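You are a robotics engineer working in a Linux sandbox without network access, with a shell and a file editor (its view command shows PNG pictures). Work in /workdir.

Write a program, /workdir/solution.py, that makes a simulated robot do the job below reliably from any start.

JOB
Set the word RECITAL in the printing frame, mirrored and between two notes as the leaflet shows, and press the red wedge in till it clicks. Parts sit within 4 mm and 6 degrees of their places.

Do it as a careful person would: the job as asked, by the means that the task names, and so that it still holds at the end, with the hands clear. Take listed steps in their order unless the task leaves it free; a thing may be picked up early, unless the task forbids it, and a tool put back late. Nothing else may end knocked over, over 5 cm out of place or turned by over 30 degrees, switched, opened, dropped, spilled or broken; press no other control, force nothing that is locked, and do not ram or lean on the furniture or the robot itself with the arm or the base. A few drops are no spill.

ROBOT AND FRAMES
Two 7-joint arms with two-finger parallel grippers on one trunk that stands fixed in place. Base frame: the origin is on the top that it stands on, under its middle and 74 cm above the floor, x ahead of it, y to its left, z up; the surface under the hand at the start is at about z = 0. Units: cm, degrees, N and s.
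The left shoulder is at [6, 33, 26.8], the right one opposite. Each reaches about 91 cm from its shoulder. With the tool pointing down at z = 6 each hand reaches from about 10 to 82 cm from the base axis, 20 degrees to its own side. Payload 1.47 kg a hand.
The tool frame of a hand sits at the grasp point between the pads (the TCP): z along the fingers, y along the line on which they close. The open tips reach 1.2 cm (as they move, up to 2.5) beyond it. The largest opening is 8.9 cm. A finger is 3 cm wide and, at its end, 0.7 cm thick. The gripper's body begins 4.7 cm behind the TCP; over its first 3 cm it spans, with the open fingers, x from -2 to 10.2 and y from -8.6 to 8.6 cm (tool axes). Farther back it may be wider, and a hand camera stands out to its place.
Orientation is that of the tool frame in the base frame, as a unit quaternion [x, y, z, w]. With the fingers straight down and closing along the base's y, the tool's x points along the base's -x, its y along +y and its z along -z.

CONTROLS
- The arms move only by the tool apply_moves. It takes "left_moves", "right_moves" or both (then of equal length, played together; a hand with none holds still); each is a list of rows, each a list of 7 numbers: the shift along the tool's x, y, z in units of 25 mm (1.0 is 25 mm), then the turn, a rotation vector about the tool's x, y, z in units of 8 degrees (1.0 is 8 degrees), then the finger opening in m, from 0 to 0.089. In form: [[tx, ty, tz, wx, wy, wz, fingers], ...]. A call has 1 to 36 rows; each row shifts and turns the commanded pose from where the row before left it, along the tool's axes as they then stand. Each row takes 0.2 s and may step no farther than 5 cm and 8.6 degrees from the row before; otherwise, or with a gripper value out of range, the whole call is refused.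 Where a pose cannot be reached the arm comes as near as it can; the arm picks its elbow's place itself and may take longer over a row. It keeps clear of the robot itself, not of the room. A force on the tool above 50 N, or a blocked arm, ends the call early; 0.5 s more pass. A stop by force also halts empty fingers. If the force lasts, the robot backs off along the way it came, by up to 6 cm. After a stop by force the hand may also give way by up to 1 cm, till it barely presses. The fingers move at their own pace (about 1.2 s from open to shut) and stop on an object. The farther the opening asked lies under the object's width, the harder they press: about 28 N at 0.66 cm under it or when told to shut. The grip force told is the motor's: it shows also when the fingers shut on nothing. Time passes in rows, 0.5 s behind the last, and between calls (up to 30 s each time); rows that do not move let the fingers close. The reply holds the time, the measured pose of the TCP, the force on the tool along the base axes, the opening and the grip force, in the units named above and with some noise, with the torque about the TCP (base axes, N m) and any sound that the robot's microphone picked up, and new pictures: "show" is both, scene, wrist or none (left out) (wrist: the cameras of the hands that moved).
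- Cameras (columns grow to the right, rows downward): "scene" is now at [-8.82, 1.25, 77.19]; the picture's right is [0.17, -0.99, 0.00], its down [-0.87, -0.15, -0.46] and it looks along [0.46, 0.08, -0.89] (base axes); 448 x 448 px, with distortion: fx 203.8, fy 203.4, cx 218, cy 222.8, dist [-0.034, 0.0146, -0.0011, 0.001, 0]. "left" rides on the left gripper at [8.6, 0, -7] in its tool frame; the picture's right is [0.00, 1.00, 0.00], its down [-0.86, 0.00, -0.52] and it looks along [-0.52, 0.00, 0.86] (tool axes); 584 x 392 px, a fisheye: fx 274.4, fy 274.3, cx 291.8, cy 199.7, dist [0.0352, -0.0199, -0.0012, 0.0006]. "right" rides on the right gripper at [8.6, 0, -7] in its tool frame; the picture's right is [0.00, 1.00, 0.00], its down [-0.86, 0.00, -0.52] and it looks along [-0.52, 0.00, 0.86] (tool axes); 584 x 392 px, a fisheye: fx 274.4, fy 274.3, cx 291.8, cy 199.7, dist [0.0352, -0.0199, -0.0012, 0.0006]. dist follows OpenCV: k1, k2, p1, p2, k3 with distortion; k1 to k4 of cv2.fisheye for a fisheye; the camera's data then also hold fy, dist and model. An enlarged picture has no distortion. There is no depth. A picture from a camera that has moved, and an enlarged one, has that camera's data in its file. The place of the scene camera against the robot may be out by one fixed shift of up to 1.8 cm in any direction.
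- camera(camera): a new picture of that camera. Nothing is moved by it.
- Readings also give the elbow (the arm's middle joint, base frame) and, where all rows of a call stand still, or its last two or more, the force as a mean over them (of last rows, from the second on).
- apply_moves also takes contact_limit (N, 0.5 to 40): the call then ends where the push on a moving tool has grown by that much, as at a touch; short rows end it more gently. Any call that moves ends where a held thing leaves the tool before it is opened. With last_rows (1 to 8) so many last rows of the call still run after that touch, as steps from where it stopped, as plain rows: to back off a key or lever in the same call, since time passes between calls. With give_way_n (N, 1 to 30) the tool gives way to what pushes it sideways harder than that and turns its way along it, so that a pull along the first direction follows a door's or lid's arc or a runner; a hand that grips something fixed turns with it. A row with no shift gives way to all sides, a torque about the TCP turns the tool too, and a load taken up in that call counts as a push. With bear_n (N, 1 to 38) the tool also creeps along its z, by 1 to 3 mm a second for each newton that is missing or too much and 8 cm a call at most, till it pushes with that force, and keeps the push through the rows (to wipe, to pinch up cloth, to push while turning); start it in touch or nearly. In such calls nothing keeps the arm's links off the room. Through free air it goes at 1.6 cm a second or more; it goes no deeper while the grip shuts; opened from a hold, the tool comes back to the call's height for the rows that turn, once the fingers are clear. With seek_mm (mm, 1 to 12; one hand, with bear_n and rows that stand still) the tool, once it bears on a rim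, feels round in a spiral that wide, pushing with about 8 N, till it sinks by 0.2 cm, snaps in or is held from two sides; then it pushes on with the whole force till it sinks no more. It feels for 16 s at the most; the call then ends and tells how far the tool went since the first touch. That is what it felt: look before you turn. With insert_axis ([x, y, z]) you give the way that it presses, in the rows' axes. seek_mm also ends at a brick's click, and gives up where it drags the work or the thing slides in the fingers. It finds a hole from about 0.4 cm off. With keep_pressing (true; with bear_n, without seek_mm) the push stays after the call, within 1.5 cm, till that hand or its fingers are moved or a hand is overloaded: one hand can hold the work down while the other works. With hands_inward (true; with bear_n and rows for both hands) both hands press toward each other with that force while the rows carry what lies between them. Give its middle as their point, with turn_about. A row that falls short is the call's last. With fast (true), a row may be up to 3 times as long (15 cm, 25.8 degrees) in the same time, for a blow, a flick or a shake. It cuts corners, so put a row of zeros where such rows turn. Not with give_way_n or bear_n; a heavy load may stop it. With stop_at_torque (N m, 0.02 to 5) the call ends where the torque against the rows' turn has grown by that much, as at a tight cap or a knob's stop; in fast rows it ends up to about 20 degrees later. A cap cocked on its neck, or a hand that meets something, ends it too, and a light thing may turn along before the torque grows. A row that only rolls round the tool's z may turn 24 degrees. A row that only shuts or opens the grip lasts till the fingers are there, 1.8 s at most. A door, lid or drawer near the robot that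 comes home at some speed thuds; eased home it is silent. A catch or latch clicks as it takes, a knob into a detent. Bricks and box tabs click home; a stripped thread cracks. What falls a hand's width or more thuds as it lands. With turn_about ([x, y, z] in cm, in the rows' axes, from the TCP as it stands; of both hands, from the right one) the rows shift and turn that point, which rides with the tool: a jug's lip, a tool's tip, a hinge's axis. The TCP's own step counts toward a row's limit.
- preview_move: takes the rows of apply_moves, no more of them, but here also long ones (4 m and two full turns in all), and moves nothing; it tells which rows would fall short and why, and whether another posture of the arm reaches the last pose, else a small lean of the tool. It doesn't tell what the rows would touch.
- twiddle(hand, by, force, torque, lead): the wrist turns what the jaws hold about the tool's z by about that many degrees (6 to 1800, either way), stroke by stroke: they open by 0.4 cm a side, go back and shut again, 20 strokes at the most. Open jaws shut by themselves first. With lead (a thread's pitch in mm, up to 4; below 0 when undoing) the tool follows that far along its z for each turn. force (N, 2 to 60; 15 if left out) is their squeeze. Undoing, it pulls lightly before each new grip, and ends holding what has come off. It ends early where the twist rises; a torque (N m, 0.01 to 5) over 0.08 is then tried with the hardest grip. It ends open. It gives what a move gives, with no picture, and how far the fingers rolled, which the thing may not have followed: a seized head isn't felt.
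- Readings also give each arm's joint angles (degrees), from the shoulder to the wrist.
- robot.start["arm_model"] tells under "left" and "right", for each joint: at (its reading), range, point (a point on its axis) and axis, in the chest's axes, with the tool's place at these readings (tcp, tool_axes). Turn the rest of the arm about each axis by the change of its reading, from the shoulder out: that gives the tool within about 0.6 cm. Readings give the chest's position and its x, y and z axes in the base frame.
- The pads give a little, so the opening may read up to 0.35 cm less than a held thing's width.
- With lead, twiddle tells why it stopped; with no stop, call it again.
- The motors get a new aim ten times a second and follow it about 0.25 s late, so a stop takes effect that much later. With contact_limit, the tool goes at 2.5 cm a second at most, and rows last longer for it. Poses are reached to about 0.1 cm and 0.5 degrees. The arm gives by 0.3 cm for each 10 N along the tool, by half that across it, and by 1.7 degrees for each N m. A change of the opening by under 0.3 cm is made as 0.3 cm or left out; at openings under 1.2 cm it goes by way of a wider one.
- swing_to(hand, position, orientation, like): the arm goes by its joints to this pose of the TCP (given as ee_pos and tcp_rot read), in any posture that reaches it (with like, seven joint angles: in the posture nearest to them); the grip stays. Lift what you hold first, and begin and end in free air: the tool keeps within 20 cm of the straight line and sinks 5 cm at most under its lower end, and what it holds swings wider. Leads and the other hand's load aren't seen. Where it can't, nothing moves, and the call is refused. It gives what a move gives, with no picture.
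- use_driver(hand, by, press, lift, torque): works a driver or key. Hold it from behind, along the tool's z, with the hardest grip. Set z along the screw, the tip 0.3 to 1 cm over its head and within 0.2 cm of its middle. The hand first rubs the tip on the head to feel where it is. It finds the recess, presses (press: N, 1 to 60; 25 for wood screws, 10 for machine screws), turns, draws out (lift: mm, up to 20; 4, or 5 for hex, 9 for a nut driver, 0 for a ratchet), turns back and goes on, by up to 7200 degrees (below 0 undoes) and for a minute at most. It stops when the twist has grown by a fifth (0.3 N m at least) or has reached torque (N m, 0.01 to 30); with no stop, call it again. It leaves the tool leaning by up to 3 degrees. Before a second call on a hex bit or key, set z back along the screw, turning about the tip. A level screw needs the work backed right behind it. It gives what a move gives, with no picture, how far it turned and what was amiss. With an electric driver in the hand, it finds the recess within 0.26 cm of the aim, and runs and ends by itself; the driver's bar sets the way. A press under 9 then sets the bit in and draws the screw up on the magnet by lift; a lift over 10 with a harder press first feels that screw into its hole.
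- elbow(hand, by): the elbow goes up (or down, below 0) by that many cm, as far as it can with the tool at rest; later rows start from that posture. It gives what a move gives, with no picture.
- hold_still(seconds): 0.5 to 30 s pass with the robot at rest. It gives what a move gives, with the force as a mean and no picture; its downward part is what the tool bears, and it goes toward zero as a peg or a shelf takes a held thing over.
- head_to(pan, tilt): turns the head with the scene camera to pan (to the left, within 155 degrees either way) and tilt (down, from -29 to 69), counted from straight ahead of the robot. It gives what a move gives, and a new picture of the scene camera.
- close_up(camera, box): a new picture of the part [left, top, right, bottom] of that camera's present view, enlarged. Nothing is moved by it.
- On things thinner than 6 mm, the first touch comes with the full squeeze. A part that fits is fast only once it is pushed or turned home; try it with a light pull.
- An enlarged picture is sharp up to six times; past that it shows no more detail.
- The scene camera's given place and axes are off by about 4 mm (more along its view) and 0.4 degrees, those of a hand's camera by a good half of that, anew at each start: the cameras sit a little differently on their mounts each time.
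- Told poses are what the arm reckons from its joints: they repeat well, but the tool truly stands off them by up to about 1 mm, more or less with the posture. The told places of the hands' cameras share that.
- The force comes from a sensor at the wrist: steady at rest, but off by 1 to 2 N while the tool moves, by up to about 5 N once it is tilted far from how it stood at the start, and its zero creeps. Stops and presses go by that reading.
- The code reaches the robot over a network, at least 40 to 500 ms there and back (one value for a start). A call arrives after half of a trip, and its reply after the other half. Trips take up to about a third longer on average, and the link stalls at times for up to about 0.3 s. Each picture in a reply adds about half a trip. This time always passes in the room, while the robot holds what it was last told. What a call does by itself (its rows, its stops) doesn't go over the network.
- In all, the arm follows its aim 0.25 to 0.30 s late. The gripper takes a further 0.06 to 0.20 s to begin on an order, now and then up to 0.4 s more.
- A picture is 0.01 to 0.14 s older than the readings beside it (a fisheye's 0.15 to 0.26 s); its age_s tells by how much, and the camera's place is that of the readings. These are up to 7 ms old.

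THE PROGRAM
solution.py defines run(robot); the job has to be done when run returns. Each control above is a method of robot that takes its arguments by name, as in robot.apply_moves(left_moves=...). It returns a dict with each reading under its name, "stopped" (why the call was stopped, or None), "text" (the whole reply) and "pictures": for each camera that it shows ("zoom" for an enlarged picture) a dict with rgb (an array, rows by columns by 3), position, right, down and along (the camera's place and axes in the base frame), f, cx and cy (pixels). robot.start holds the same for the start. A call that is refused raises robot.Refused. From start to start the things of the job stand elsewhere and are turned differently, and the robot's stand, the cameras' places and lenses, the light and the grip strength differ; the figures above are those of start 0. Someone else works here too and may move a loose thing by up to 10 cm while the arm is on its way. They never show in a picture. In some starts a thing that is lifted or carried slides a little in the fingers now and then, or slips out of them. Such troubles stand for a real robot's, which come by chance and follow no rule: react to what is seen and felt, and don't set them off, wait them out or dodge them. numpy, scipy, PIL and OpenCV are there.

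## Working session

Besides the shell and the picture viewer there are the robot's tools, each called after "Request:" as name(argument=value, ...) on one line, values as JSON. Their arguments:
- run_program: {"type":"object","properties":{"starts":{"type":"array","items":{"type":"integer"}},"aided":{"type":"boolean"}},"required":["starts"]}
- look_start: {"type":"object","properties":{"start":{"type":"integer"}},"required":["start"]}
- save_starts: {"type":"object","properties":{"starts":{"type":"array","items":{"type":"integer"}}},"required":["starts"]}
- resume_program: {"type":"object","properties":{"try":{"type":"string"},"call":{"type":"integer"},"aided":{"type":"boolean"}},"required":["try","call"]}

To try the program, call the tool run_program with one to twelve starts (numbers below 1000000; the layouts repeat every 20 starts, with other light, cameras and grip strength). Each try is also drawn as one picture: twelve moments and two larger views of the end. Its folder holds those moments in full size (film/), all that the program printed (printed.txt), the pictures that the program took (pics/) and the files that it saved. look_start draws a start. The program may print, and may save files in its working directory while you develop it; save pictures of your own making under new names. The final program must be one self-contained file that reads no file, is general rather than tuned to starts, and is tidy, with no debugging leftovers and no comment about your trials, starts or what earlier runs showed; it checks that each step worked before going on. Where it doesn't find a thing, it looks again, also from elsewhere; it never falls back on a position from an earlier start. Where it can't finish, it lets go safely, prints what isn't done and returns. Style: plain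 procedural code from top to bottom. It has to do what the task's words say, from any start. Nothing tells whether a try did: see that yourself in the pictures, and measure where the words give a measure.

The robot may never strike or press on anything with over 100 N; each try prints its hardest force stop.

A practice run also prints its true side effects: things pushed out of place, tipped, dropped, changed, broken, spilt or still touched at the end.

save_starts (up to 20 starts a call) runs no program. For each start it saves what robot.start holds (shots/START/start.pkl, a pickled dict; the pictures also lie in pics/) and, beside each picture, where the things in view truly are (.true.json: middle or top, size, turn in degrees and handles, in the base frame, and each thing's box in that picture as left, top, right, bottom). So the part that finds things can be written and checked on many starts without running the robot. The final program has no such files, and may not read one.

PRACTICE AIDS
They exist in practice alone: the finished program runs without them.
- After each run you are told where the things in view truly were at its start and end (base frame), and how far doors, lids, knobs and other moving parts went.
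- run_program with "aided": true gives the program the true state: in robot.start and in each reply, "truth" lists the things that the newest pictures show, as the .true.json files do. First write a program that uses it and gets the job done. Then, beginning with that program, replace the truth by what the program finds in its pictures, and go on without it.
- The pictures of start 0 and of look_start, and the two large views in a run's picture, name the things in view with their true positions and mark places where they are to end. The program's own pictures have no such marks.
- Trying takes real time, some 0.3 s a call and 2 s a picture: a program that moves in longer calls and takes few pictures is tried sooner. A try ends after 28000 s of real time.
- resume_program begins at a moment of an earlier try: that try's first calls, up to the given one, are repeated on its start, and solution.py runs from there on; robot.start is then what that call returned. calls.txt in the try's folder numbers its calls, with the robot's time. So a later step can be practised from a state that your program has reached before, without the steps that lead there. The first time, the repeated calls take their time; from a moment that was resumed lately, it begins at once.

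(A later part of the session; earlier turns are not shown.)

```bash
cd /workdir; cat dev/p5_see.py; cat dev/build.sh
```

```text
# ---------------------------------------------------------------- looking

def remounted(camera, change):
    """A camera's place and axes after a shift and a turn in its own axes."""
    return camera.place + change[:3] @ camera.axes, spin(np.radians(change[3:])) @ camera.axes


def lens_of(raw):
    return dict(f=np.array([raw['f'], raw.get('fy', raw['f'])]), centre=np.array([raw['cx'], raw['cy']]),
                fisheye=raw['dist'] if raw.get('model') == 'fisheye' else None)


def hand_camera(hand, raw):
    """A hand's camera, in the tool's axes, as one of its pictures tells it."""
    place, R = tool(hand)
    return SimpleNamespace(place=(raw['position'] - place) @ R,
                           axes=np.array([raw['right'], raw['down'], raw['along']]) @ R,
                           size=np.array(raw['rgb'].shape[1::-1]), lens=lens_of(raw), gains=white_balance(raw['rgb']))


def view_from(hand, lens):
    place, R = tool(hand)
    return SimpleNamespace(place=place + R @ W.cameras[hand].place, axes=W.cameras[hand].axes @ R.T, **lens)


def as_picture(hand, raw):
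    picture = view_from(hand, lens_of(raw))
    picture.rgb = raw['rgb']
    add_layers(picture, W.cameras[hand].gains)
    return picture


def wide_picture(hand):
    return as_picture(hand, do('camera', camera=hand)['pictures'][hand])


def close_picture(hand, place, width=9.5):
    """An enlarged picture of what lies around place."""
    view, size = view_from(hand, W.cameras[hand].lens), W.cameras[hand].size
    side = int(np.clip(view.f[0] * width / norm(place - view.place), 98, size.min()))
    left, top = np.clip(project(view, place) - side / 2, 0, size - side).astype(int).tolist()
    return as_picture(hand, do('close_up', camera=hand, box=[left, top, left + side, top + side])['pictures']['zoom'])


def aim(hands, place, distance, heading, tilts=(0, 15, -15, 30)):
    """Points one of the hands' cameras at place, if possible from the side of heading; gives that hand."""
    options = []
    for hand in hands:
        for off, tilt in lattice(np.arange(-180, 180, 30), tilts):
            R, camera = down(heading + off, tilt), W.cameras[hand]
            eye = place - distance * R @ camera.axes[2]
            found = cheapest_posture(hand, eye - R @ camera.place, R)
            if found:
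                hidden = (cdist(np.linspace(place, eye, 20), TRUNK_BALLS[:, :3]) < TRUNK_BALLS[:, 3] + 1).any()
                options.append((found[0] + abs(off) / 15 + abs(tilt) / 10 + 20 * hidden, hand, found[1]))
    if not options:
        raise Trouble('no camera can look there')
    _, hand, joints = min(options, key=lambda option: option[0])
    travel(hand, joints)
    return hand


# ---------------------------------------------------------------- finding the frame, the boards and the leaflet

def rim(half, z):
    """Points round a level rectangle."""
    return np.vstack([lattice(np.linspace(-0.9, 0.9, 7) * half[0], (-half[1], half[1]), [z]),
                      lattice((-half[0], half[0]), np.linspace(-0.8, 0.8, 4) * half[1], [z])])


def locate(picture, layer, inside, outside, xs, ys, headings):
    """Finds a thing on the table by a layer that is high at its inside points and low at its outside points."""
    points = np.vstack([inside, outside])
    weights = np.r_[np.full(len(inside), 1 / len(inside)), np.full(len(outside), -1 / len(outside))]
    step, swivel = xs[1] - xs[0], headings[1] - headings[0]
    for _ in range(3):
        spots = lattice(xs, ys, [0])
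        scores = np.array([sample(picture, layer, spots[:, None] + points @ turn(2, h).T) @ weights for h in headings])
        k, i = np.unravel_index(scores.argmax(), scores.shape)
        thing = flat_thing(*spots[i, :2], headings[k])
        step, swivel, around = step / 3, swivel / 3, np.arange(-4, 5)
        xs, ys, headings = spots[i, 0] + around * step, spots[i, 1] + around * step, headings[k] + around * swivel
    thing.score = scores.max()
    return thing


def darkness(picture, layer):
    return np.clip(1 - layer / np.percentile(picture.light, 70), 0, 0.8)


def locate_frame(picture):
    """The frame is dark blue but for the parts in it and the light label on its front wall."""
    inside = np.vstack([rim(FRAME_HALF - 0.5, FRAME_TOP), lattice(range(-8, 9, 2), [-1.2, 1.2], [FRAME_TOP])])
    outside = np.vstack([rim(FRAME_HALF + 0.6, FRAME_TOP), rim(FRAME_HALF + 1.5, FRAME_TOP)])
    dark = darkness(picture, picture.unblue)
    filled = np.maximum(dark, 0.7 * np.maximum(picture.wood, picture.red))
    frame = locate(picture, filled if W.row else dark, inside, outside,
                   np.arange(6, 46, 1.2), np.arange(-30, 40, 1.2), np.arange(0, 180, 6.0))
    if W.row:
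        facing = frame.R[:, 0] @ W.frame.R[:, 0]
    else:
        label = lattice(np.linspace(-2.5, 2.5, 11), [LABEL_Y - 0.4, LABEL_Y - 0.1], [FRAME_TOP])
        front, back = sample(picture, dark, to_world(frame, [label, label * [1, -1, 1]])).mean(1)
        facing = back - front
    if facing < 0:
        frame.R = frame.R @ turn(2, 180)
    return frame if frame.score > 0.25 and abs(facing) > 0.2 else None


def locate_boards(picture):
    """A dark board lies on either side of the frame."""
    inside = np.vstack([rim(BOARD_HALF - inset, BOARD_TOP) for inset in (0.4, 1.5, 5)])
    outside = np.vstack([rim(BOARD_HALF + outset, BOARD_TOP) for outset in (0.4, 1.5)])
    boards = [locate(picture, darkness(picture, picture.light), inside, outside, np.arange(15, 46, 1.5),
                     W.frame.place[1] + side * np.arange(12, 42, 1.5), np.arange(-30, 31, 5.0)) for side in (1, -1)]
    return [board for board in boards if board.score > 0.12]


def locate_leaflet(picture):
    """The leaflet stands behind the work. Near its foot are two dark drawings of the frame, above them a grey band."""
    def on_face(border, band):
        drawings = [to_world(flat_thing(*drawing), rim(np.array([7.1, 2.05]) + border, 0))
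                    for drawing in ((-4.05, 5.3, -7), (12, 4.85, 0))]
        flat = np.vstack(drawings + [lattice(range(-18, 18, 3), [band], [0])])
        return flat @ turn(0, 90 - np.degrees(LEAFLET_LEAN)).T + [0, LEAFLET_FOOT, 0]

    leaflet = locate(picture, darkness(picture, picture.light), on_face(-0.5, 12), on_face(0.7, 16),
                     np.arange(46, 72, 0.8), np.arange(-35, 36, 0.8), np.arange(-114, -65, 3.0))
    return leaflet if leaflet.score > 0.2 else None


def frame_edges(picture, frame, reach):
    """Points of the frame's outline, up to reach from where expected: ray, outward normal, distance and height."""
    offsets = np.arange(-reach - 0.3, reach + 0.3, 0.02)
    edges = []
    for axis, sign in ((0, 1), (0, -1), (1, 1), (1, -1)):
        normal, length = sign * np.eye(3)[axis], FRAME_HALF[1 - axis] - 0.5
        z = FRAME_TOP if to_local(frame, picture.place) @ normal < FRAME_HALF[axis] else 0.0
        line = normal * FRAME_HALF[axis] + z * UP + np.arange(-length, length, 0.2)[:, None] * np.eye(3)[1 - axis]
        points = to_world(frame, line[:, None] + offsets[:, None] * normal)
        light = cv2.blur(sample(picture, picture.unblue, points), (3, 1))
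        no_wood = sample(picture, picture.wood + picture.red, points) < 0.3
        slope = (light[:, 19:-11] - light[:, 11:-19]) * no_wood[:, 15:-15] * no_wood[:, 30:]
        for i in np.flatnonzero((slope.max(1) > 15) & in_picture(picture, points, 4).all(1)):
            near_peak = abs(offsets[:-30] - offsets[slope[i].argmax()]) < 0.2
            crest = np.maximum(slope[i] - 0.6 * slope[i].max(), 0) * near_peak
            ray = picture.axes @ (crest @ points[i, 15:-15] / crest.sum() - picture.place)
            edges.append([*ray, *normal, FRAME_HALF[axis], z])
    return np.reshape(edges, (-1, 8))


def edge_errors(picture, edges, frame, mount):
    """By how much edge points miss the frame's outline."""
    eye, axes = remounted(picture, mount)
    rays = edges[:, :3] @ axes
    points = eye + rays * ((edges[:, 7] - eye[2]) / rays[:, 2])[:, None]
    return (to_local(frame, points) * edges[:, 3:6]).sum(1) - edges[:, 6]


def fit_frame(pictures, frame, mount_doubt=1e-4):
    """The frame fitted to its outline in some pictures, or None; and the shift and turn of the camera's mount."""
    start = np.array([*frame.place[:2], heading_of(frame.R[:, 0]), 0, 0, 0, 0, 0, 0])
    doubt = np.r_[5, 5, 20, np.full(6, mount_doubt)]

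    def errors(change):
        values = start + change * doubt
        return np.concatenate([edge_errors(picture, points, flat_thing(*values[:3]), values[3:])
                               for picture, points in zip(pictures, edges)])

    change = np.zeros(9)
    for reach, scale in ((0.9, 0.1), (0.6, 0.03)):
        edges = [frame_edges(picture, frame, reach) for picture in pictures]
        if min(len(points) for points in edges) < 50:
            return None, None
        for _ in range(4):
            weights = 1 / np.hypot(1, errors(change) / scale)
            change = least_squares(lambda c: np.r_[errors(c) * weights, 0.2 * c], change, max_nfev=3).x
        frame = flat_thing(*(start + change * doubt)[:3])
    if (abs(errors(change)) < 0.08).mean() < 0.6:
        return None, None
    return frame, (change * doubt)[3:]


def adopt_frame(frame):
    """Takes a new place of the frame, and with it of the parts that are set."""
    for part in W.row:
        part.place, part.R = to_world(frame, to_local(W.frame, part.place)), frame.R @ W.frame.R.T @ part.R
    W.frame = frame


# Where the camera is aimed, from which side, and with what tilt of the hand.
OVERVIEWS = [((36, 5, 0), 180, 10), ((36, -12, 0), 150, 10), ((36, 20, 0), 210, 10), ((28, 0, 0), 90, 10)]
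LEAFLET_VIEWS = [((62, 0, 14), 180, -12), ((62, -15, 14), 150, -12), ((62, 20, 14), 210, -12)]


def search(hand, locator, views, name):
    """Looks down from high up, from one view after the other, until a thing is found."""
    for place, heading, tilt in views:
        aim([hand], np.array(place), 52 - place[2] / 2, heading, [tilt])
        thing = locator(wide_picture(hand))
        if thing:
            return thing
    raise Trouble(f'the {name} was not found')


def find_layout():
    """Finds the leaflet, the frame and the boards."""
    W.leaflet = search('left', locate_leaflet, LEAFLET_VIEWS, 'leaflet')
    W.frame = search('left', locate_frame, OVERVIEWS, 'frame')
    W.boards = locate_boards(wide_picture('left'))
    W.middle = np.mean([thing.place[1] for thing in [W.frame] + W.boards])


def calibrate(hand):
    """Measures the frame from three sides, which also tells how the hand's camera really sits."""
    for _ in range(3):
        pictures = []
        for distance, side in ((30, 90), (21, 0), (21, 180)):
            aim([hand], to_world(W.frame, FRAME_TOP * UP), distance, heading_of(W.frame.R[:, 0]) + side, [0])
            pictures.append(wide_picture(hand))
        frame, mount = fit_frame(pictures, W.frame, 0.25)
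        if frame:
            camera = W.cameras[hand]
            camera.place, camera.axes = remounted(camera, mount)
            return adopt_frame(frame)
        adopt_frame(search(hand, locate_frame, OVERVIEWS, 'frame'))
    raise Trouble('the frame could not be measured')


# ---------------------------------------------------------------- finding the parts

def unexplained(picture):
    """The places at which wood or red shows that nothing known accounts for, and whether each is red."""
    known = np.zeros(picture.rgb.shape[:2], np.uint8)
    for part in known_parts():
        paint(known, picture, part.kind, part.place, part.R, 1, 1)
    paint_label(known, picture, 1)
    free = 1 - cv2.dilate(known, np.ones((5, 5))).astype(np.float32)
    xs, ys = np.arange(-10, 70, 0.2), W.middle + np.arange(-64, 64, 0.2)
    points = lattice(xs, ys, [1.8]).reshape(len(xs), len(ys), 3)
    found = []
    for red in (False, True):
        mask = (sample(picture, free * (picture.red if red else picture.wood), points) > 0.5).astype(np.uint8)
        for operation, size in ((cv2.MORPH_CLOSE, 7), (cv2.MORPH_OPEN, 5)):
            mask = cv2.morphologyEx(mask, operation, cv2.getStructuringElement(cv2.MORPH_ELLIPSE, (size, size)))
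        _, _, stats, centres = cv2.connectedComponentsWithStats(mask)
        for (_, _, width, height, area), (j, i) in zip(stats[1:], centres[1:]):
            place = points[int(i), int(j)]
            sight_line = np.linspace(place, picture.place, 60)
            at_work = -4 < place[0] < W.leaflet.place[0] and abs(place[1] - W.middle) < 52
            if area > 55 and max(width, height) < 50 and at_work and leaflet_gap(sight_line).min() > 0.3:
                found.append((place, red))
    return found


def examine(hand, place, red, before=None):
    """Makes out the part at place in an enlarged picture and notes it; gives it, or None."""
    part = recognise(close_picture(hand, place), place, red, before)
    if part:
        W.loose = [other for other in W.loose if norm(other.place - part.place) > 1.8] + [part]
    return part


def survey(hand):
    """Notes the parts in a camera's view that are not known yet; gives the places that stay in doubt."""
    doubtful = []
    for place, red in unexplained(wide_picture(hand)):
        if all(norm(part.place - place) > 1.5 for part in known_parts()) and not examine(hand, place, red):
            doubtful.append((place, red))
    return doubtful


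def look_closer(place, red, heading, before=None):
    """Examines what lies at place, aslant from the side of heading."""
    try:
        return examine(aim(SIDE, place, 22, heading, (-12, 0, 15, 30)), place, red, before)
    except Trouble:
        return before


def make_sure(part):
    """Looks at a part from further sides until there is no doubt about it; gives it, or None if it is gone."""
    red, misses = part.kind == 'wedge', 0
    telling_side = heading_of(part.R[:, 1 if red else 2])
    for off in (0, 90, 180, 270):
        if not part.sure and misses < 2:
            forget(part)
            W.last_seen = part.place
            seen = look_closer(part.place, red, telling_side + off, part)
            part, misses = seen or part, misses + (seen is None)
    return part if misses < 2 else None


def seen_in_slot(hand, part):
    """A part that should be in the slot as a picture shows it there, or None."""
    picture = close_picture(hand, part.place + UP, 7.5)
    others = [other for other in known_parts() if other is not part]
    seen = part
    for scale, sigma in ((24, 0.13), (64, 0.05)):
        seen = refine(evidence(picture, seen.place, part.kind == 'wedge', others, scale), seen, sigma, 8, anchor=part)
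    return seen if seen.misfit < 0.08 else None


def is_in_place(seen, part):
    """Whether what was seen lies where a part of the row belongs. The wedge finds its seat as it is pressed."""
    leeway = 2 if part.kind == 'wedge' else 1
    return (seen is not None and (abs(to_local(part, seen.place)) < leeway * np.array([0.33, 0.25, 0.35])).all()
            and (abs(turn_between(part.R, seen.R)) < leeway * np.array([8, 10, 5])).all())


def misplaced(parts, hand=None):
    """Those of some parts that are not seen in their places: by a hand from where it is, or else from other sides."""
    for side in (90, 270, 0):
        if parts and not hand:
            middle = np.mean([part.place for part in parts], axis=0)
            hand = aim(SIDE, middle, 27, heading_of(W.frame.R[:, 0]) + side, (15, 30, 0))
        parts, hand = [part for part in parts if not is_in_place(seen_in_slot(hand, part), part)], None
    return parts


def loose_parts(kind):
    return [part for part in W.loose if part.kind == kind]


def look_around(kind, area, heading):
    """Surveys an area, and looks closer at what stays in doubt there until a part of a kind is known."""
    try:
        doubtful = survey(aim(SIDE, area, 38, heading))
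    except Trouble:
        return
    for place, red in doubtful:
        if not loose_parts(kind) and red == (kind == 'wedge') and norm(place - area) < 25:
            look_closer(place, red, heading + 90)
    for part in W.loose:
        if not loose_parts(kind) and kind != 'wedge' and norm(part.place - area) < 25:
            make_sure(part)


def look_on_row(kind):
    """Looks for a part that has fallen on top of the row, where it covers a set one."""
    for covered in misplaced(W.row):
        if not loose_parts(kind):
            look_closer(covered.place + (ROW_TOP - SLOT_FLOOR) * UP, kind == 'wedge', heading_of(W.frame.R[:, 1]))


def find(kind):
    """A loose part of a kind. Looks where one was lost; if none is known, on the row and all over the table."""
    areas = [np.array([x, W.middle + y, 0.0]) for x in (32, 12) for y in (0, 25, -25, 42, -42)]
    lost_at = W.last_seen
    if lost_at is not None:
        areas = [lost_at * [1, 1, 0]] * 2 + sorted(areas, key=lambda area: norm(area - lost_at))
    for number, area in enumerate(areas * 2):
        if number == 2 and not loose_parts(kind):
            look_on_row(kind)
        if not loose_parts(kind) or number == 0 and lost_at is not None:
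            look_around(kind, area, 180 + 135 * number)
    W.last_seen = None
    if not loose_parts(kind):
        raise Failure(f'the {kind} was not found')
    return max(reversed(loose_parts(kind)),
               key=lambda part: (outside_by(W.frame, FRAME_HALF, part.place) < 0, part.sure))
#!/bin/bash
# build.sh | build.sh dev | build.sh dev RUN N
cd /workdir
cat dev/p[0-9]_*.py > solution.py
if [ "$1" = dev ]; then
cat dev/hook.py >> solution.py
if [ -n "$2" ]; then
python3 - $2 $3 "${4:-*}" >> solution.py <<'P'
import sys,glob,pickle,base64
d=glob.glob('/workdir/runs/%03d_start%s'%(int(sys.argv[1]),sys.argv[3]))[0]
e=[e for e in pickle.load(open(d+'/log.pkl','rb')) if e['n']==int(sys.argv[2])][0]
print('import base64 as _b64')
print('def get_ready():')
print('    vars(W).update(_pickle.loads(_b64.b64decode(%r)))'%base64.b64encode(e['state']).decode())
print('    _N[0] = %d'%(e['n']-1))
print('    return True')
P
fi
fi
python3 -c "import ast;ast.parse(open('solution.py').read())" && wc -l solution.py
```

```bash
cd /workdir; cat dev/p3_fit.py; cat dev/prefill.py
```

```text
# ---------------------------------------------------------------- pictures

def project(picture, points):
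    """The pixels at which points show."""
    v = (points - picture.place) @ picture.axes.T
    if picture.fisheye is None:
        return v[..., :2] / np.maximum(v[..., 2:], 1e-3) * picture.f + picture.centre
    radius = np.hypot(v[..., :1], v[..., 1:2]) + 1e-9
    angle = np.minimum(np.arctan2(radius, v[..., 2:]), 1.5)
    bent = angle * np.polyval([*picture.fisheye[::-1], 1], angle ** 2)
    return v[..., :2] / radius * bent * picture.f + picture.centre


def sample(picture, layer, points, outside=0.0):
    """The values of one of a picture's layers at a 2-d array of points."""
    pixels = np.clip(project(picture, points), -1e4, 1e4).astype(np.float32)
    return cv2.remap(layer, pixels, None, cv2.INTER_LINEAR, borderValue=outside)


def in_picture(picture, points, border=2):
    pixels = project(picture, points)
    return ((pixels > border) & (pixels < np.array(picture.rgb.shape[1::-1]) - 1 - border)).all(-1)


def white_balance(rgb):
    """Gains that make the table grey."""
    pixels = rgb.reshape(-1, 3).astype(np.float32)
    light = pixels.mean(1)
    pale = (np.ptp(pixels, axis=1) < 0.25 * light) & (light > np.median(light)) & (pixels.max(1) < 250)
    colour = np.median(pixels[pale], axis=0) if pale.sum() > 500 else np.ones(3, np.float32)
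    return colour.mean() / colour


def add_layers(picture, gains):
    """Tells for each pixel, from 0 to 1, how much it looks like wood or the wedge; and how light and unlike blue."""
    r, g, b = cv2.split(cv2.GaussianBlur((picture.rgb * gains).astype(np.float32), (0, 0), 0.7))
    brightness = np.minimum(r + b + 0.6 * cv2.GaussianBlur(r + b, (0, 0), 3) + 12, 420)
    redness = np.minimum(r - 2 * g + b, 2 * (r - b))
    edge = np.maximum(0.07 * brightness, 0.5 * cv2.dilate(redness, np.ones((5, 5))))
    picture.red = np.clip(1.5 * redness / edge - 1, 0, 1)
    warm = np.clip(((r - b) / brightness - 0.055) / 0.055, 0, 1)
    picture.wood = warm * np.clip((g - b) / (abs(r - b) + 4) * 10 - 1.4, 0, 1)
    picture.light = r
    picture.unblue = 2.5 * r - 1.5 * b


# ---------------------------------------------------------------- fitting a part's model to a picture

def window(picture, place, scale, width):
    """A small pinhole view from the picture's camera, centred on place, with scale pixels to the cm."""
    along = unit(place - picture.place)
    right = unit(np.cross(picture.axes[1], along))
    size = 2 * int(scale * width / 2)
    view = SimpleNamespace(place=picture.place, axes=np.array([right, np.cross(along, right), along]), fisheye=None,
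                           f=scale * norm(place - picture.place), centre=(size - 1) / 2, size=size, scale=scale)
    steps = (np.arange(size) - view.centre) / scale
    view.points = place + steps[None, :, None] * view.axes[0] + steps[:, None, None] * view.axes[1]
    return view


def paint(canvas, view, kind, place, R, body=255, face=0):
    """Draws a part: its body and the flanks of its glyph in one shade, the glyph's face in another."""
    def pixels(points):
        return np.rint(project(view, place + points @ R.T) * 16).astype(np.int32)

    hull = cv2.convexHull(pixels(ROUNDED[kind]))
    tops = [pixels(line) for line in FACE[kind]]
    for line, top in zip(FACE[kind], tops):
        foot = pixels(line - RELIEF * UP)
        for flank in np.stack([top, np.roll(top, 1, 0), np.roll(foot, 1, 0), foot], 1):
            cv2.fillConvexPoly(canvas, flank, body, shift=4)
    cv2.fillConvexPoly(canvas, hull, body, shift=4)
    if tops and (view.place - place) @ R[:, 2] > SIZE[kind][2] / 2 + RELIEF:
        cv2.fillPoly(canvas, tops, face, shift=4)
    return canvas


def paint_hull(canvas, view, points, shade):
    points = points[(points - view.place) @ view.axes[2] > 3]
    if len(points) > 2:
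        cv2.fillConvexPoly(canvas, cv2.convexHull(np.rint(project(view, points)).astype(np.int32)), shade)


def paint_label(canvas, view, shade):
    label = np.column_stack([corners(LABEL_HALF) + [0, LABEL_Y], np.full(4, FRAME_TOP)])
    paint_hull(canvas, view, to_world(W.frame, label), shade)


def paint_near_walls(canvas, view):
    """Marks those of the frame's walls that stand between the camera and the slot."""
    eye = to_local(W.frame, view.place)
    for axis, sign in ((0, 1), (0, -1), (1, 1), (1, -1)):
        inner = sign * SLOT_HALF[axis] + SLOT_Y * axis
        if sign * (eye[axis] - inner) > 0:
            spans = [np.linspace(-half, half, 9) for half in FRAME_HALF]
            spans[axis] = (inner, sign * FRAME_HALF[axis])
            paint_hull(canvas, view, to_world(W.frame, lattice(*spans, (0, FRAME_TOP))), 1)


def blank(view):
    return np.zeros((view.size, view.size), np.uint8)


def soften(image, sigma):
    """Halves an image and blurs it by sigma pixels of the half."""
    half = cv2.resize(image, None, fx=0.5, fy=0.5, interpolation=cv2.INTER_AREA).astype(np.float32)
    return cv2.GaussianBlur(half, (0, 0), sigma)


def evidence(picture, place, red, others, scale, width=7.2):
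    """A window with the colour seen in it, the other parts behind place, and which pixels count."""
    view = window(picture, place, scale, width)
    view.seen = sample(picture, picture.red if red else picture.wood, view.points)
    view.behind = blank(view)
    covered = blank(view)
    paint_label(view.behind, view, 255 * (not red))
    for other in sorted(others, key=lambda part: -norm(part.place - view.place)):
        offset = other.place - place
        if norm(view.axes[:2] @ offset) > width:
            continue
        if offset[2] > -1.5 and offset[:2] @ (view.place - place - offset / 2)[:2] > 0:
            paint(covered, view, other.kind, other.place, other.R, 1, 1)
        else:
            paint(view.behind, view, other.kind, other.place, other.R, 255 * ((other.kind == 'wedge') == red))
    if place[2] < 3 and over_slot(place):
        paint_near_walls(covered, view)
    view.counts = (in_picture(picture, view.points) & (covered == 0)).astype(np.float32)
    return view


def refine(view, part, sigma, rounds, shifts=None, turns=None, height_weight=0.0, anchor=None):
    """Shifts and turns a part, along and about the given axes or all, until its drawing matches the view.

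    Where the view leaves it open, the part keeps its height, or stays near the pose of an anchor.
    Its error is then the area left unmatched, and its misfit the share of that on and around itself.
    """
    blur = sigma * view.scale / 2
    seen = soften(view.seen, blur)
    weight = soften(view.counts, blur) * 2 / view.scale
    height = part.place[2] - lowest(part.kind, part.R)
    if shifts is None:
        shifts = view.axes * [[1], [1], [0.5 * norm(part.place - view.place)]]
    steps = 0.65 * sigma * block_diag(shifts, view.axes if turns is None else turns)

    def moved(pose, change):
        return pose[0] + change[:3], spin(change[3:]) @ pose[1]

    def residual(pose):
        drawn = soften(paint(view.behind.copy(), view, part.kind, *pose), blur) / 255
        pulls = [height_weight * (pose[0][2] - lowest(part.kind, pose[1]) - height)]
        if anchor:
            pulls = np.append(0.4 * (pose[0] - anchor.place), 0.8 * (pose[1] - anchor.R))
        return np.append((drawn - seen) * weight, pulls)

    pose = part.place, part.R
    now = residual(pose)
    for _ in range(rounds):
        slopes = np.array([residual(moved(pose, step)) - residual(moved(pose, -step)) for step in steps]) / 2
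        normal = slopes @ slopes.T
        change = -np.linalg.solve(normal + (2e-4 * np.trace(normal) + 1e-9) * np.eye(len(steps)), slopes @ now)
        trials = [moved(pose, np.clip(change * gain, -5, 5) @ steps) for gain in (0.5, 1.0, 2.0)]
        results = [residual(trial) for trial in trials]
        best = int(np.argmin([result @ result for result in results]))
        gained = now @ now - results[best] @ results[best]
        if gained > 0:
            pose, now = trials[best], results[best]
        if gained < 0.004 * (now @ now):
            break
    fitted = make_part(part.kind, *pose)
    fitted.error = now @ now
    shape = paint(blank(view), view, part.kind, *pose, 255, 255)
    near = soften(shape, 0.05 * view.scale) > 10
    fitted.misfit = (now[:near.size][near.ravel()] ** 2).sum() / max((shape > 0).sum() / view.scale ** 2, 0.1)
    if not shape.any() or view.counts[shape > 0].mean() < 0.4:
        fitted.misfit = 1.0
    return fitted


def unaccounted(parts):
    """The kinds of which there are more on the table than among some parts."""
    return [kind for kind in SIZE if STOCK.count(kind) > sum(part.kind == kind for part in parts)]


def first_guesses(picture, place, kinds, others):
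    """Tries some kinds of part, resting every way, around place; gives the likeliest."""
    view = evidence(picture, place, 'wedge' in kinds, others, 16, 9.0)
    seen = soften(view.seen * view.counts * np.where(view.behind, 0.4, 1), 0.7)
    small = window(picture, place, 16, 5.5)
    level = ROW_TOP if place[2] > ROW_TOP + 0.5 else np.minimum(levels_near(place), FRAME_TOP).mean()
    guesses = []
    for kind in kinds:
        for rest in RESTS:
            scores = []
            for R in turn(2, np.arange(0, 360, 15)) @ rest:
                drawn = soften(paint(blank(small), small, kind, place, R), 0.7) / 255
                match = cv2.matchTemplate(seen, drawn, cv2.TM_CCORR)
                _, peak, _, at = cv2.minMaxLoc(match)
                scores.append((2 * peak - (drawn ** 2).sum(), R, (np.array(at) - (len(match) - 1) / 2) / 8))
            for i, (score, R, shift) in enumerate(scores):
                if score >= max(scores[i - 1][0], scores[(i + 1) % len(scores)][0]):
                    ray = place + shift @ view.axes[:2] - view.place
                    height = lowest(kind, R) + level
                    guesses.append((score, make_part(kind, view.place + ray * (height - view.place[2]) / ray[2], R)))
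    return [part for _, part in sorted(guesses, key=lambda guess: -guess[0])[:12]]


def same_pose(a, b, degrees):
    """Whether two orientations of a part agree. The I and the wedge look the same when turned round."""
    halves = (0, 180) if a.kind in ('I', 'wedge') else (0,)
    return a.kind == b.kind and min(norm(turn_between(a.R @ turn(2, half), b.R)) for half in halves) < degrees


def over_slot(points):
    return (abs(to_local(W.frame, points)[..., :2] - [0, SLOT_Y]) < SLOT_HALF).all(-1)


def ground(points):
    """The heights of the table, a board, the frame or the row at points."""
    heights = np.zeros(len(points))
    for board in W.boards:
        heights[outside_by(board, BOARD_HALF, points) < 0] = BOARD_TOP
    heights[outside_by(W.frame, FRAME_HALF, points) < 0] = FRAME_TOP
    heights[over_slot(points)] = SLOT_FLOOR
    for part in W.row:
        heights[outside_by(part, SIZE[part.kind][:2] / 2, points) < 0] = ROW_TOP
    return heights


def levels_near(place):
    return np.unique(ground(place + lattice((-2, 0, 2), (-2, 0, 2), [0])))


def lowered(part, R, level, eye):
    """A part slid along the line of sight until it rests, with the orientation R, on a level."""
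    ray = part.place - eye
    return make_part(part.kind, eye + ray * (level + lowest(part.kind, R) - eye[2]) / ray[2], R)


def is_borne(part, level):
    """Whether a part can lie flat on a level: that is under its middle, and nothing higher is under its body."""
    under_middle = ground(part.place + lattice((-0.7, 0, 0.7), (-0.7, 0, 0.7), [0]))
    return level in under_middle and ground(to_world(part, 0.55 * BODY[part.kind])).max() <= level


def settle(view, part):
    """The part lying flat, unless it matches the view clearly better when it leans."""
    levels = levels_near(part.place)
    flats = [refine(view, lowered(part, levelled(part.R), level, view.place), 0.05, 5, np.eye(3)[:2], [UP])
             for level in levels]
    for flat, level in zip(flats, levels):
        flat.error += 0.2 * (not is_borne(flat, level))
    part.error += 0.3 if len(levels) == 1 or lean_of(part.R) < 6 else 0.04
    foot = part.place[2] - lowest(part.kind, part.R)
    level = min(levels, key=lambda z: abs(z - foot))
    if foot < level + 0.35:
        part.place = lowered(part, part.R, level, view.place).place
    return min(flats + [part], key=lambda fitted: fitted.error)


def recognise(picture, place, red, before=None):
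    """The part that shows near place, or None. What was seen there before counts where the picture leaves doubt."""
    others = [part for part in known_parts() if part.in_row or norm(part.place - place) > 2]
    kinds = ['wedge'] if red else [kind for kind in unaccounted(W.row) if kind in WIDTH]
    guesses = first_guesses(picture, place, kinds, others)
    coarse = evidence(picture, guesses[0].place, red, others, 24)
    guesses = [refine(coarse, part, 0.13, 7, height_weight=0.5) for part in guesses]
    best = min(guesses, key=lambda part: part.error)
    twins = turn(0, [0, 90, 180, 270]) if red else turn(2, [0, 180] if rest_of(best.R) == 0 else [0])
    guesses += [refine(coarse, make_part(kind, best.place, best.R @ twin), 0.13, 5, height_weight=0.5)
                for kind in kinds for twin in twins]
    guesses.sort(key=lambda part: part.error)
    if before:
        guesses.insert(1, refine(coarse, before, 0.13, 7, height_weight=0.5))
    distinct = [part for i, part in enumerate(guesses) if not any(same_pose(part, g, 25) for g in guesses[:i])]
    fine = evidence(picture, guesses[0].place, red, others, 64, 6.4)
    weight = (norm(place - picture.place) / 50) ** 2
    finalists = [settle(fine, refine(fine, part, 0.05, 8, height_weight=weight)) for part in distinct[:5]]
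    for part in finalists:
        if part.kind not in unaccounted([other for other in others if other.sure]):
            part.error += 0.25
        if before and same_pose(part, before, 20) and norm(part.place - before.place) < 1.2:
            part.error -= min(before.lead, 0.3) / 2
    best = min(finalists, key=lambda part: part.error)
    best.lead = min([part.error for part in finalists if not same_pose(part, best, 25)], default=9.0) - best.error
    best.sure = best.misfit < 0.03 and best.lead > (0.1 if red else 0.2)
    return best if best.misfit < 0.06 else None

_gr = get_ready
def get_ready():
    W.cameras = {h: _hc(h, do('camera', camera=h)['pictures'][h]) for h in SIDE}
    W.frame = flat_thing(23.9, -5.2, 95)
    for k in STEPS[len(W.row):9]:
        p = make_part(k, *slot_pose(k)); p.in_row = True; W.row.append(p)
    return _gr()
_fl = find_layout
def find_layout():
    old = W.frame
    _fl()
    new, W.frame = W.frame, old
    adopt_frame(new)
_ps = persist
def persist(name, step, attempts):
    return _ps(name, step, min(attempts, 6))
```

```bash
cd /workdir; cat dev/p6_plan.py dev/p4_move.py
```

```text
# ---------------------------------------------------------------- planning grips

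HOVER = 8.2  # the height of the fingertips from which they go down to a part or a place
PAD_INSET = 0.2  # the pads end this far from a part's left face, clear of its neighbour in the row
OPEN_BY = 1.3
EASY, NO_WAY = 15.0, 99.0  # costs of grips


def tool_for(held, place, R):
    """The tool's pose that puts a held part, given in the tool's axes, in a pose."""
    R_tool = R @ held.R.T
    return place - R_tool @ held.place, R_tool


def slot_pose(kind, gap=0.0):
    """The pose of the next part in the slot, a gap to the right of its place."""
    x = sum(SIZE[part.kind][0] for part in W.row) - SLOT_HALF[0] + gap + SIZE[kind][0] / 2
    return to_world(W.frame, [x, SLOT_Y, SLOT_FLOOR + SIZE[kind][2] / 2]), W.frame.R


def hover_over(place, R, way=UP):
    """The tool's place, back along a way, from which it comes down to a pose."""
    return place + way * max(3, (HOVER - place[2] - 3 * R[2, 2]) / way[2])


def is_free(place, R, way, opening, part=None):
    """Whether the hand gets down to a pose without touching anything but the part."""
    points = place + hand_points(opening) @ R.T
    return table_gap(np.vstack([points + back * way for back in (0, 1.5, 3)]), part).min() > 0.04


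def reach(hand, place, R, way=UP):
    """The cost and the joint angles of the best posture from which to come down to a pose, or None."""
    low, low_costs = postures(hand, place, R, at_work=True)
    high, high_costs = postures(hand, hover_over(place, R, way), R) if len(low) else (low, None)
    if not len(high):
        return None
    apart = cdist(high, low)
    costs = np.where(apart < 55, low_costs + apart / 25, np.inf).min(1) + high_costs
    costs += norm(high - joints_of(hand)) / 100
    return (costs.min(), high[costs.argmin()]) if np.isfinite(costs.min()) else None


def make_grip(part, offset, axes, width, way, rest, cost):
    """A grip given in the part's axes. It is to leave the part in a rest, or in the slot if that is None."""
    return SimpleNamespace(place=to_world(part, offset), R=part.R @ axes, width=width, way=part.R @ way, rest=rest,
                           held=make_part(part.kind, -np.array(offset) @ axes, axes.T), cost=cost)


def setting_grips(part):
    """Grips on an upright part's front and back, so high that it can go straight into the slot."""
    size = SIZE[part.kind]
    for half_turn in (0, 180) if part.kind in ('I', 'wedge') else (0,):
        twin = make_part(part.kind, part.place, part.R @ turn(2, half_turn))
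        for heading, depth in lattice((0, 180), (1.0, 0.7)):
            aside = 0 if part.kind == 'wedge' else PAD_HALF_WIDTH + PAD_INSET - size[0] / 2
            offset = [aside, 0, size[2] / 2 - depth + fingertip(size[1])]
            yield make_grip(twin, offset, down(heading), size[1], UP, None, 15 * (1 - depth))


def leaning_grips(part, toward, angles, rest, slant=0.0):
    """Grips with the hand leaning toward one of the part's level axes, its pads clear of the old and new ground.

    With a slant the hand also comes down from that side.
    """
    up = RESTS[rest_of(part.R)][2]
    closing = np.cross(up, toward)
    points = OUTLINE[part.kind]
    width, middle = np.ptp(points @ closing), ((points @ closing).max() + (points @ closing).min()) / 2
    for angle, side, margin in lattice(angles, (1, -1), (0.25, 0.55)):
        back = np.cos(np.radians(angle)) * up + np.sin(np.radians(angle)) * toward
        axes = np.column_stack([np.cross(back, side * closing), side * closing, -back])
        tip = middle * closing
        for ground in [up] if rest[2] @ up else [up, toward]:
            tip = tip + ground * max(-0.2, (points @ ground).min() + margin + PAD_HALF_WIDTH * abs(axes[:, 0] @ ground))
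        if ((BODY[part.kind] - tip) @ back).max() > 0.4:
            cost = 6 * margin + 2 * (1 - abs(closing[1])) + (angle / 20 if rest[2] @ up else abs(angle - 45) / 10)
            way = unit(up + slant * toward)
            yield make_grip(part, tip + fingertip(width) * back, axes, width, way, rest, cost + 6 * slant)


def ends_above_ground(grip):
    """Whether the hand stays off level ground when it has put the part down in the grip's rest."""
    place, R = tool_for(grip.held, lowest(grip.held.kind, grip.rest) * UP, grip.rest)
    return place[2] + (hand_points(grip.width + OPEN_BY) @ R[2]).min() > -0.25


def useful_grips(part):
    """Grips that bring a part on: into the slot, or by a quarter turn nearer to upright."""
    now = rest_of(part.R)
    if now == 0:
        return list(setting_grips(part))
    return [grip for rest, needed in zip(RESTS, TURNS_NEEDED) if needed == TURNS_NEEDED[now] - 1
            for grip in leaning_grips(part, rest[2], (25, 30, 35, 55, 60, 65), rest) if ends_above_ground(grip)]


def pinching_grips(part, toward, rest):
    """Shallow grips on the top of a part, for one that lies between other things."""
    up, closing, points = rest[2], np.cross(rest[2], toward), OUTLINE[part.kind]
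    width, middle = np.ptp(points @ closing), ((points @ closing).max() + (points @ closing).min()) / 2
    for depth, aside in lattice((0.8, 0.5, 0.27), (0, 1, -1)):
        offset = middle * closing + aside * toward + ((BODY[part.kind] @ up).max() - depth + fingertip(width)) * up
        yield make_grip(part, offset, np.column_stack([-toward, closing, -up]), width, up, rest, 5 / depth + abs(aside))


def carrying_grips(part):
    """Grips that take a part, resting as it does, to a handier place."""
    rest = RESTS[rest_of(part.R)]
    grips = []
    for toward in (rest[0], -rest[0], rest[1], -rest[1]):
        grips += leaning_grips(part, toward, (0, 18, 35, 50), rest)
        grips += leaning_grips(part, toward, (35, 50), rest, slant=0.5)
        grips += pinching_grips(part, toward, rest)
    return grips


def is_under(hand, grip):
    place, R = tool(hand)
    return norm(hover_over(grip.place, grip.R, grip.way) - place) < 2.5 and norm(turn_between(R, grip.R)) < 25


def workable(part, grips, under=None):
    """Those of the grips that an arm can take, each with its hand and posture, the best first.

    If a hand is named, only the grips count that lie right under it.
    """
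    plans = []
    for grip in grips:
        hands = SIDE if under is None else [under] * int(is_under(under, grip))
        if not hands or grip.way[2] < 0.6 or not is_free(grip.place, grip.R, grip.way, grip.width + OPEN_BY, part):
            continue
        for hand in hands:
            start = reach(hand, grip.place, grip.R, grip.way)
            end = start and (reach(hand, *tool_for(grip.held, *slot_pose(part.kind))) if grip.rest is None else [0])
            if end:
                plans.append(SimpleNamespace(**{**vars(grip), 'hand': hand, 'joints': start[1],
                                                'cost': grip.cost + start[0] + end[0]}))
    return sorted(plans, key=lambda plan: plan.cost)


def free_spots(hand):
    """Level places with room around them, the handiest first."""
    spots = lattice(np.arange(16, 44, 2), W.middle + np.arange(-44, 45, 2), [0])
    room = np.minimum(outside_by(W.frame, FRAME_HALF, spots), leaflet_gap(spots) - 3)
    for place in [part.place for part in known_parts()] + W.blocked:
        room = np.minimum(room, norm(spots[:, :2] - place[:2]) - 2)
    for board in W.boards:
        beyond = outside_by(board, BOARD_HALF, spots)
        spots[beyond < 0, 2] = BOARD_TOP
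        room[abs(beyond) < 3.2] = 0
    costs = norm(spots - [34, 18 * SIDE[hand], 0]) / 4 - np.minimum(room, 8)
    return spots[room > 3.5][np.argsort(costs[room > 3.5])]


def find_stage(hand, held, width, rest):
    """Where to put a held part down in a rest: its pose there, the arm's posture and the cost of the next grip."""
    stages = []
    for spot in free_spots(hand)[:60:4]:
        options = []
        for R in turn(2, np.arange(0, 360, 30)) @ rest:
            staged = make_part(held.kind, spot + lowest(held.kind, R) * UP, R)
            pose = tool_for(held, staged.place, R)
            found = is_free(pose[0] + 0.3 * UP, pose[1], UP, width + OPEN_BY) and reach(hand, *pose)
            if found:
                options.append((found[0], staged, found[1]))
        for cost, staged, joints in sorted(options, key=lambda option: option[0])[:5]:
            onward = min([plan.cost for plan in workable(staged, useful_grips(staged))], default=NO_WAY)
            stages.append(SimpleNamespace(part=staged, joints=joints, cost=cost, onward=onward))
            if min(stage.onward for stage in stages) < EASY - 3 + len(stages) / 4:
                return min(stages, key=lambda stage: stage.cost + stage.onward)
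    return min(stages, key=lambda stage: stage.cost + stage.onward, default=None)


def first_with_a_future(plans, limit):
    """The first of some plans that ends in the slot, or at a place from where the next grip costs less than limit."""
    for plan in plans[:6]:
        stage = plan.rest is not None and find_stage(plan.hand, plan.held, plan.width, plan.rest)
        if plan.rest is None or stage and stage.onward < limit:
            return plan
    return None


def make_plan(part, under=None):
    """The grip by which a part is taken next. Where it lies awkwardly for the arms, it is carried elsewhere first."""
    direct = first_with_a_future(workable(part, useful_grips(part), under), NO_WAY)
    cost = direct.cost + len(W.refused) if direct else NO_WAY
    if cost < EASY:
        return direct
    return first_with_a_future(workable(part, carrying_grips(part), under), cost - 4) or direct


def ways_out(part):
    """Shifts by which a part slides freely to a place where it can be gripped, the best first."""
    body = to_world(part, lattice(*[np.linspace(-0.85, 0.85, 4)] * 3) * SIZE[part.kind] / 2)
    least_gap = min(table_gap(body).min(), 0.1) - 0.05
    ways = []
    for distance, heading in lattice((3, 6), range(0, 360, 30)):
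        shift = distance * W.frame.R @ turn(2, heading)[:, 0]
        if table_gap(np.vstack([body + share * shift for share in np.linspace(0, 1, 9)])).min() > least_gap:
            moved = make_part(part.kind, part.place + shift, part.R)
            plans = workable(moved, carrying_grips(moved))
            if plans:
                ways.append((plans[0].cost + distance / 3 - min(len(plans), 20) / 5, shift))
    return [shift for _, shift in sorted(ways, key=lambda way: way[0])]


def plan_drag(part):
    """For a part that offers no grip: how the shut fingers on its top can draw it out, or None."""
    top = part.place + lowest(part.kind, -part.R) * UP
    for shift in ways_out(part)[:5]:
        drags = []
        for hand, (heading, tilt) in itertools.product(SIDE, lattice(range(0, 360, 30), (0, -20, -35))):
            R = down(heading, tilt)
            place = top - R @ [-PAD_HALF_WIDTH * np.sign(np.round(R[2, 0], 3)), 0, fingertip(0)]
            if all(is_free(place + share * shift, R, UP, 0.0) for share in (0, 0.5, 1)):
                start, end = reach(hand, place, R), reach(hand, place + shift, R)
                if start and end:
                    drags.append(SimpleNamespace(hand=hand, place=place, R=R, shift=shift, joints=start[1],
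                                                 cost=start[0] + end[0] - tilt / 5))
        if drags:
            return min(drags, key=lambda drag: drag.cost)
    return None

# ---------------------------------------------------------------- moving

def do(control, **arguments):
    """Calls one of the robot's controls, keeps its readings and listens for a click."""
    reply = getattr(W.robot, control)(**arguments)
    W.now.update(reply)
    W.clicked = W.clicked or bool(re.search('heard:.*(click|snap)', reply['text']))
    return reply


def tool(hand):
    return np.array(W.now[hand + '_ee_pos'], float), Rotation.from_quat(W.now[hand + '_tcp_rot']).as_matrix()


def joints_of(hand):
    return np.array(W.now[hand + '_joint angles'], float)


def rows_to(hand, place, R, step):
    """Rows that lead the tool straight to a pose, in steps of at most step."""
    start, R0 = tool(hand)
    rotation = turn_between(R0, R)
    count = int(max(norm(place - start) / step, norm(rotation) / 5)) + 1
    shifts = [(place - start) @ R0 @ spin(np.radians(rotation) * i / count) for i in range(count)]
    return [np.r_[shift / count / 2.5, rotation / count / 8, W.opening[hand] / 100].tolist() for shift in shifts]


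def glide(hand, place, R, step=1.5, **options):
    """Moves the tool straight to a pose; tells whether it got there."""
    rows = rows_to(hand, place, R, step)
    for first in range(0, len(rows), 36):
        if do('apply_moves', **{hand + '_moves': rows[first:first + 36]}, **options)['stopped']:
            return False
    return norm(tool(hand)[0] - place) < 0.3


def check_reach(hand, place, R):
    """Makes sure that the arm can glide from its present posture to a pose."""
    preview = do('preview_move', **{hand + '_moves': rows_to(hand, place, R, 1.5)})
    if 'every row is in reach' not in preview['text']:
        W.refused.append((hand, joints_of(hand)))
        raise Trouble('the arm does not get there from this posture')


def set_fingers(hand, opening):
    if abs(opening - W.opening[hand]) > 0.05:
        W.opening[hand] = opening
        do('apply_moves', **{hand + '_moves': [[0, 0, 0, 0, 0, 0, float(opening) / 100]]})


def rise(hand, height):
    """Takes the tool straight up, if it is below a height."""
    place, R = tool(hand)
    if place[2] < height - 0.5:
        glide(hand, np.array([*place[:2], height]), R)


def follow(hand, route):
    """Swings the arm through postures, in short stretches; tells whether the robot accepted them all."""
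    for via in route:
        start = joints_of(hand)
        count = int((abs(via - start) / [50, 50, 50, 50, 60, 60, 150]).max()) + 1
        for joints in np.linspace(start, via, count + 1)[1:]:
            place, R, _ = forward(hand, joints)
            try:
                reply = do('swing_to', hand=hand, position=place.tolist(), like=joints.tolist(),
                           orientation=Rotation.from_matrix(R).as_quat().tolist())
            except W.robot.Refused:
                W.refused.append((hand, joints))
                return False
            if reply['stopped']:
                raise Trouble('the arm was stopped on its way: ' + reply['stopped'])
    return True


def travel(hand, goal):
    """Takes an arm to a posture, after parking the other one."""
    if W.working not in (None, hand):
        park(W.working)
    W.working = hand
    for attempt in range(3):
        if abs(goal - joints_of(hand)).max() < 1:
            return
        route = find_route(hand, joints_of(hand), goal, attempt > 0)
        if route and follow(hand, route):
            do('hold_still', seconds=0.5)
            return
    W.refused.append((hand, goal))
    raise Trouble('the arm found no way')


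def park(hand):
    travel(hand, PARKED)
    W.working = None


def cheapest_posture(hand, place, R):
    """The cost and the joint angles of the best posture for a pose, or None."""
    joints, costs = postures(hand, place, R)
    if not len(joints):
        return None
    costs = costs + norm(joints - joints_of(hand)) / 200
    return costs.min(), joints[costs.argmin()]
```

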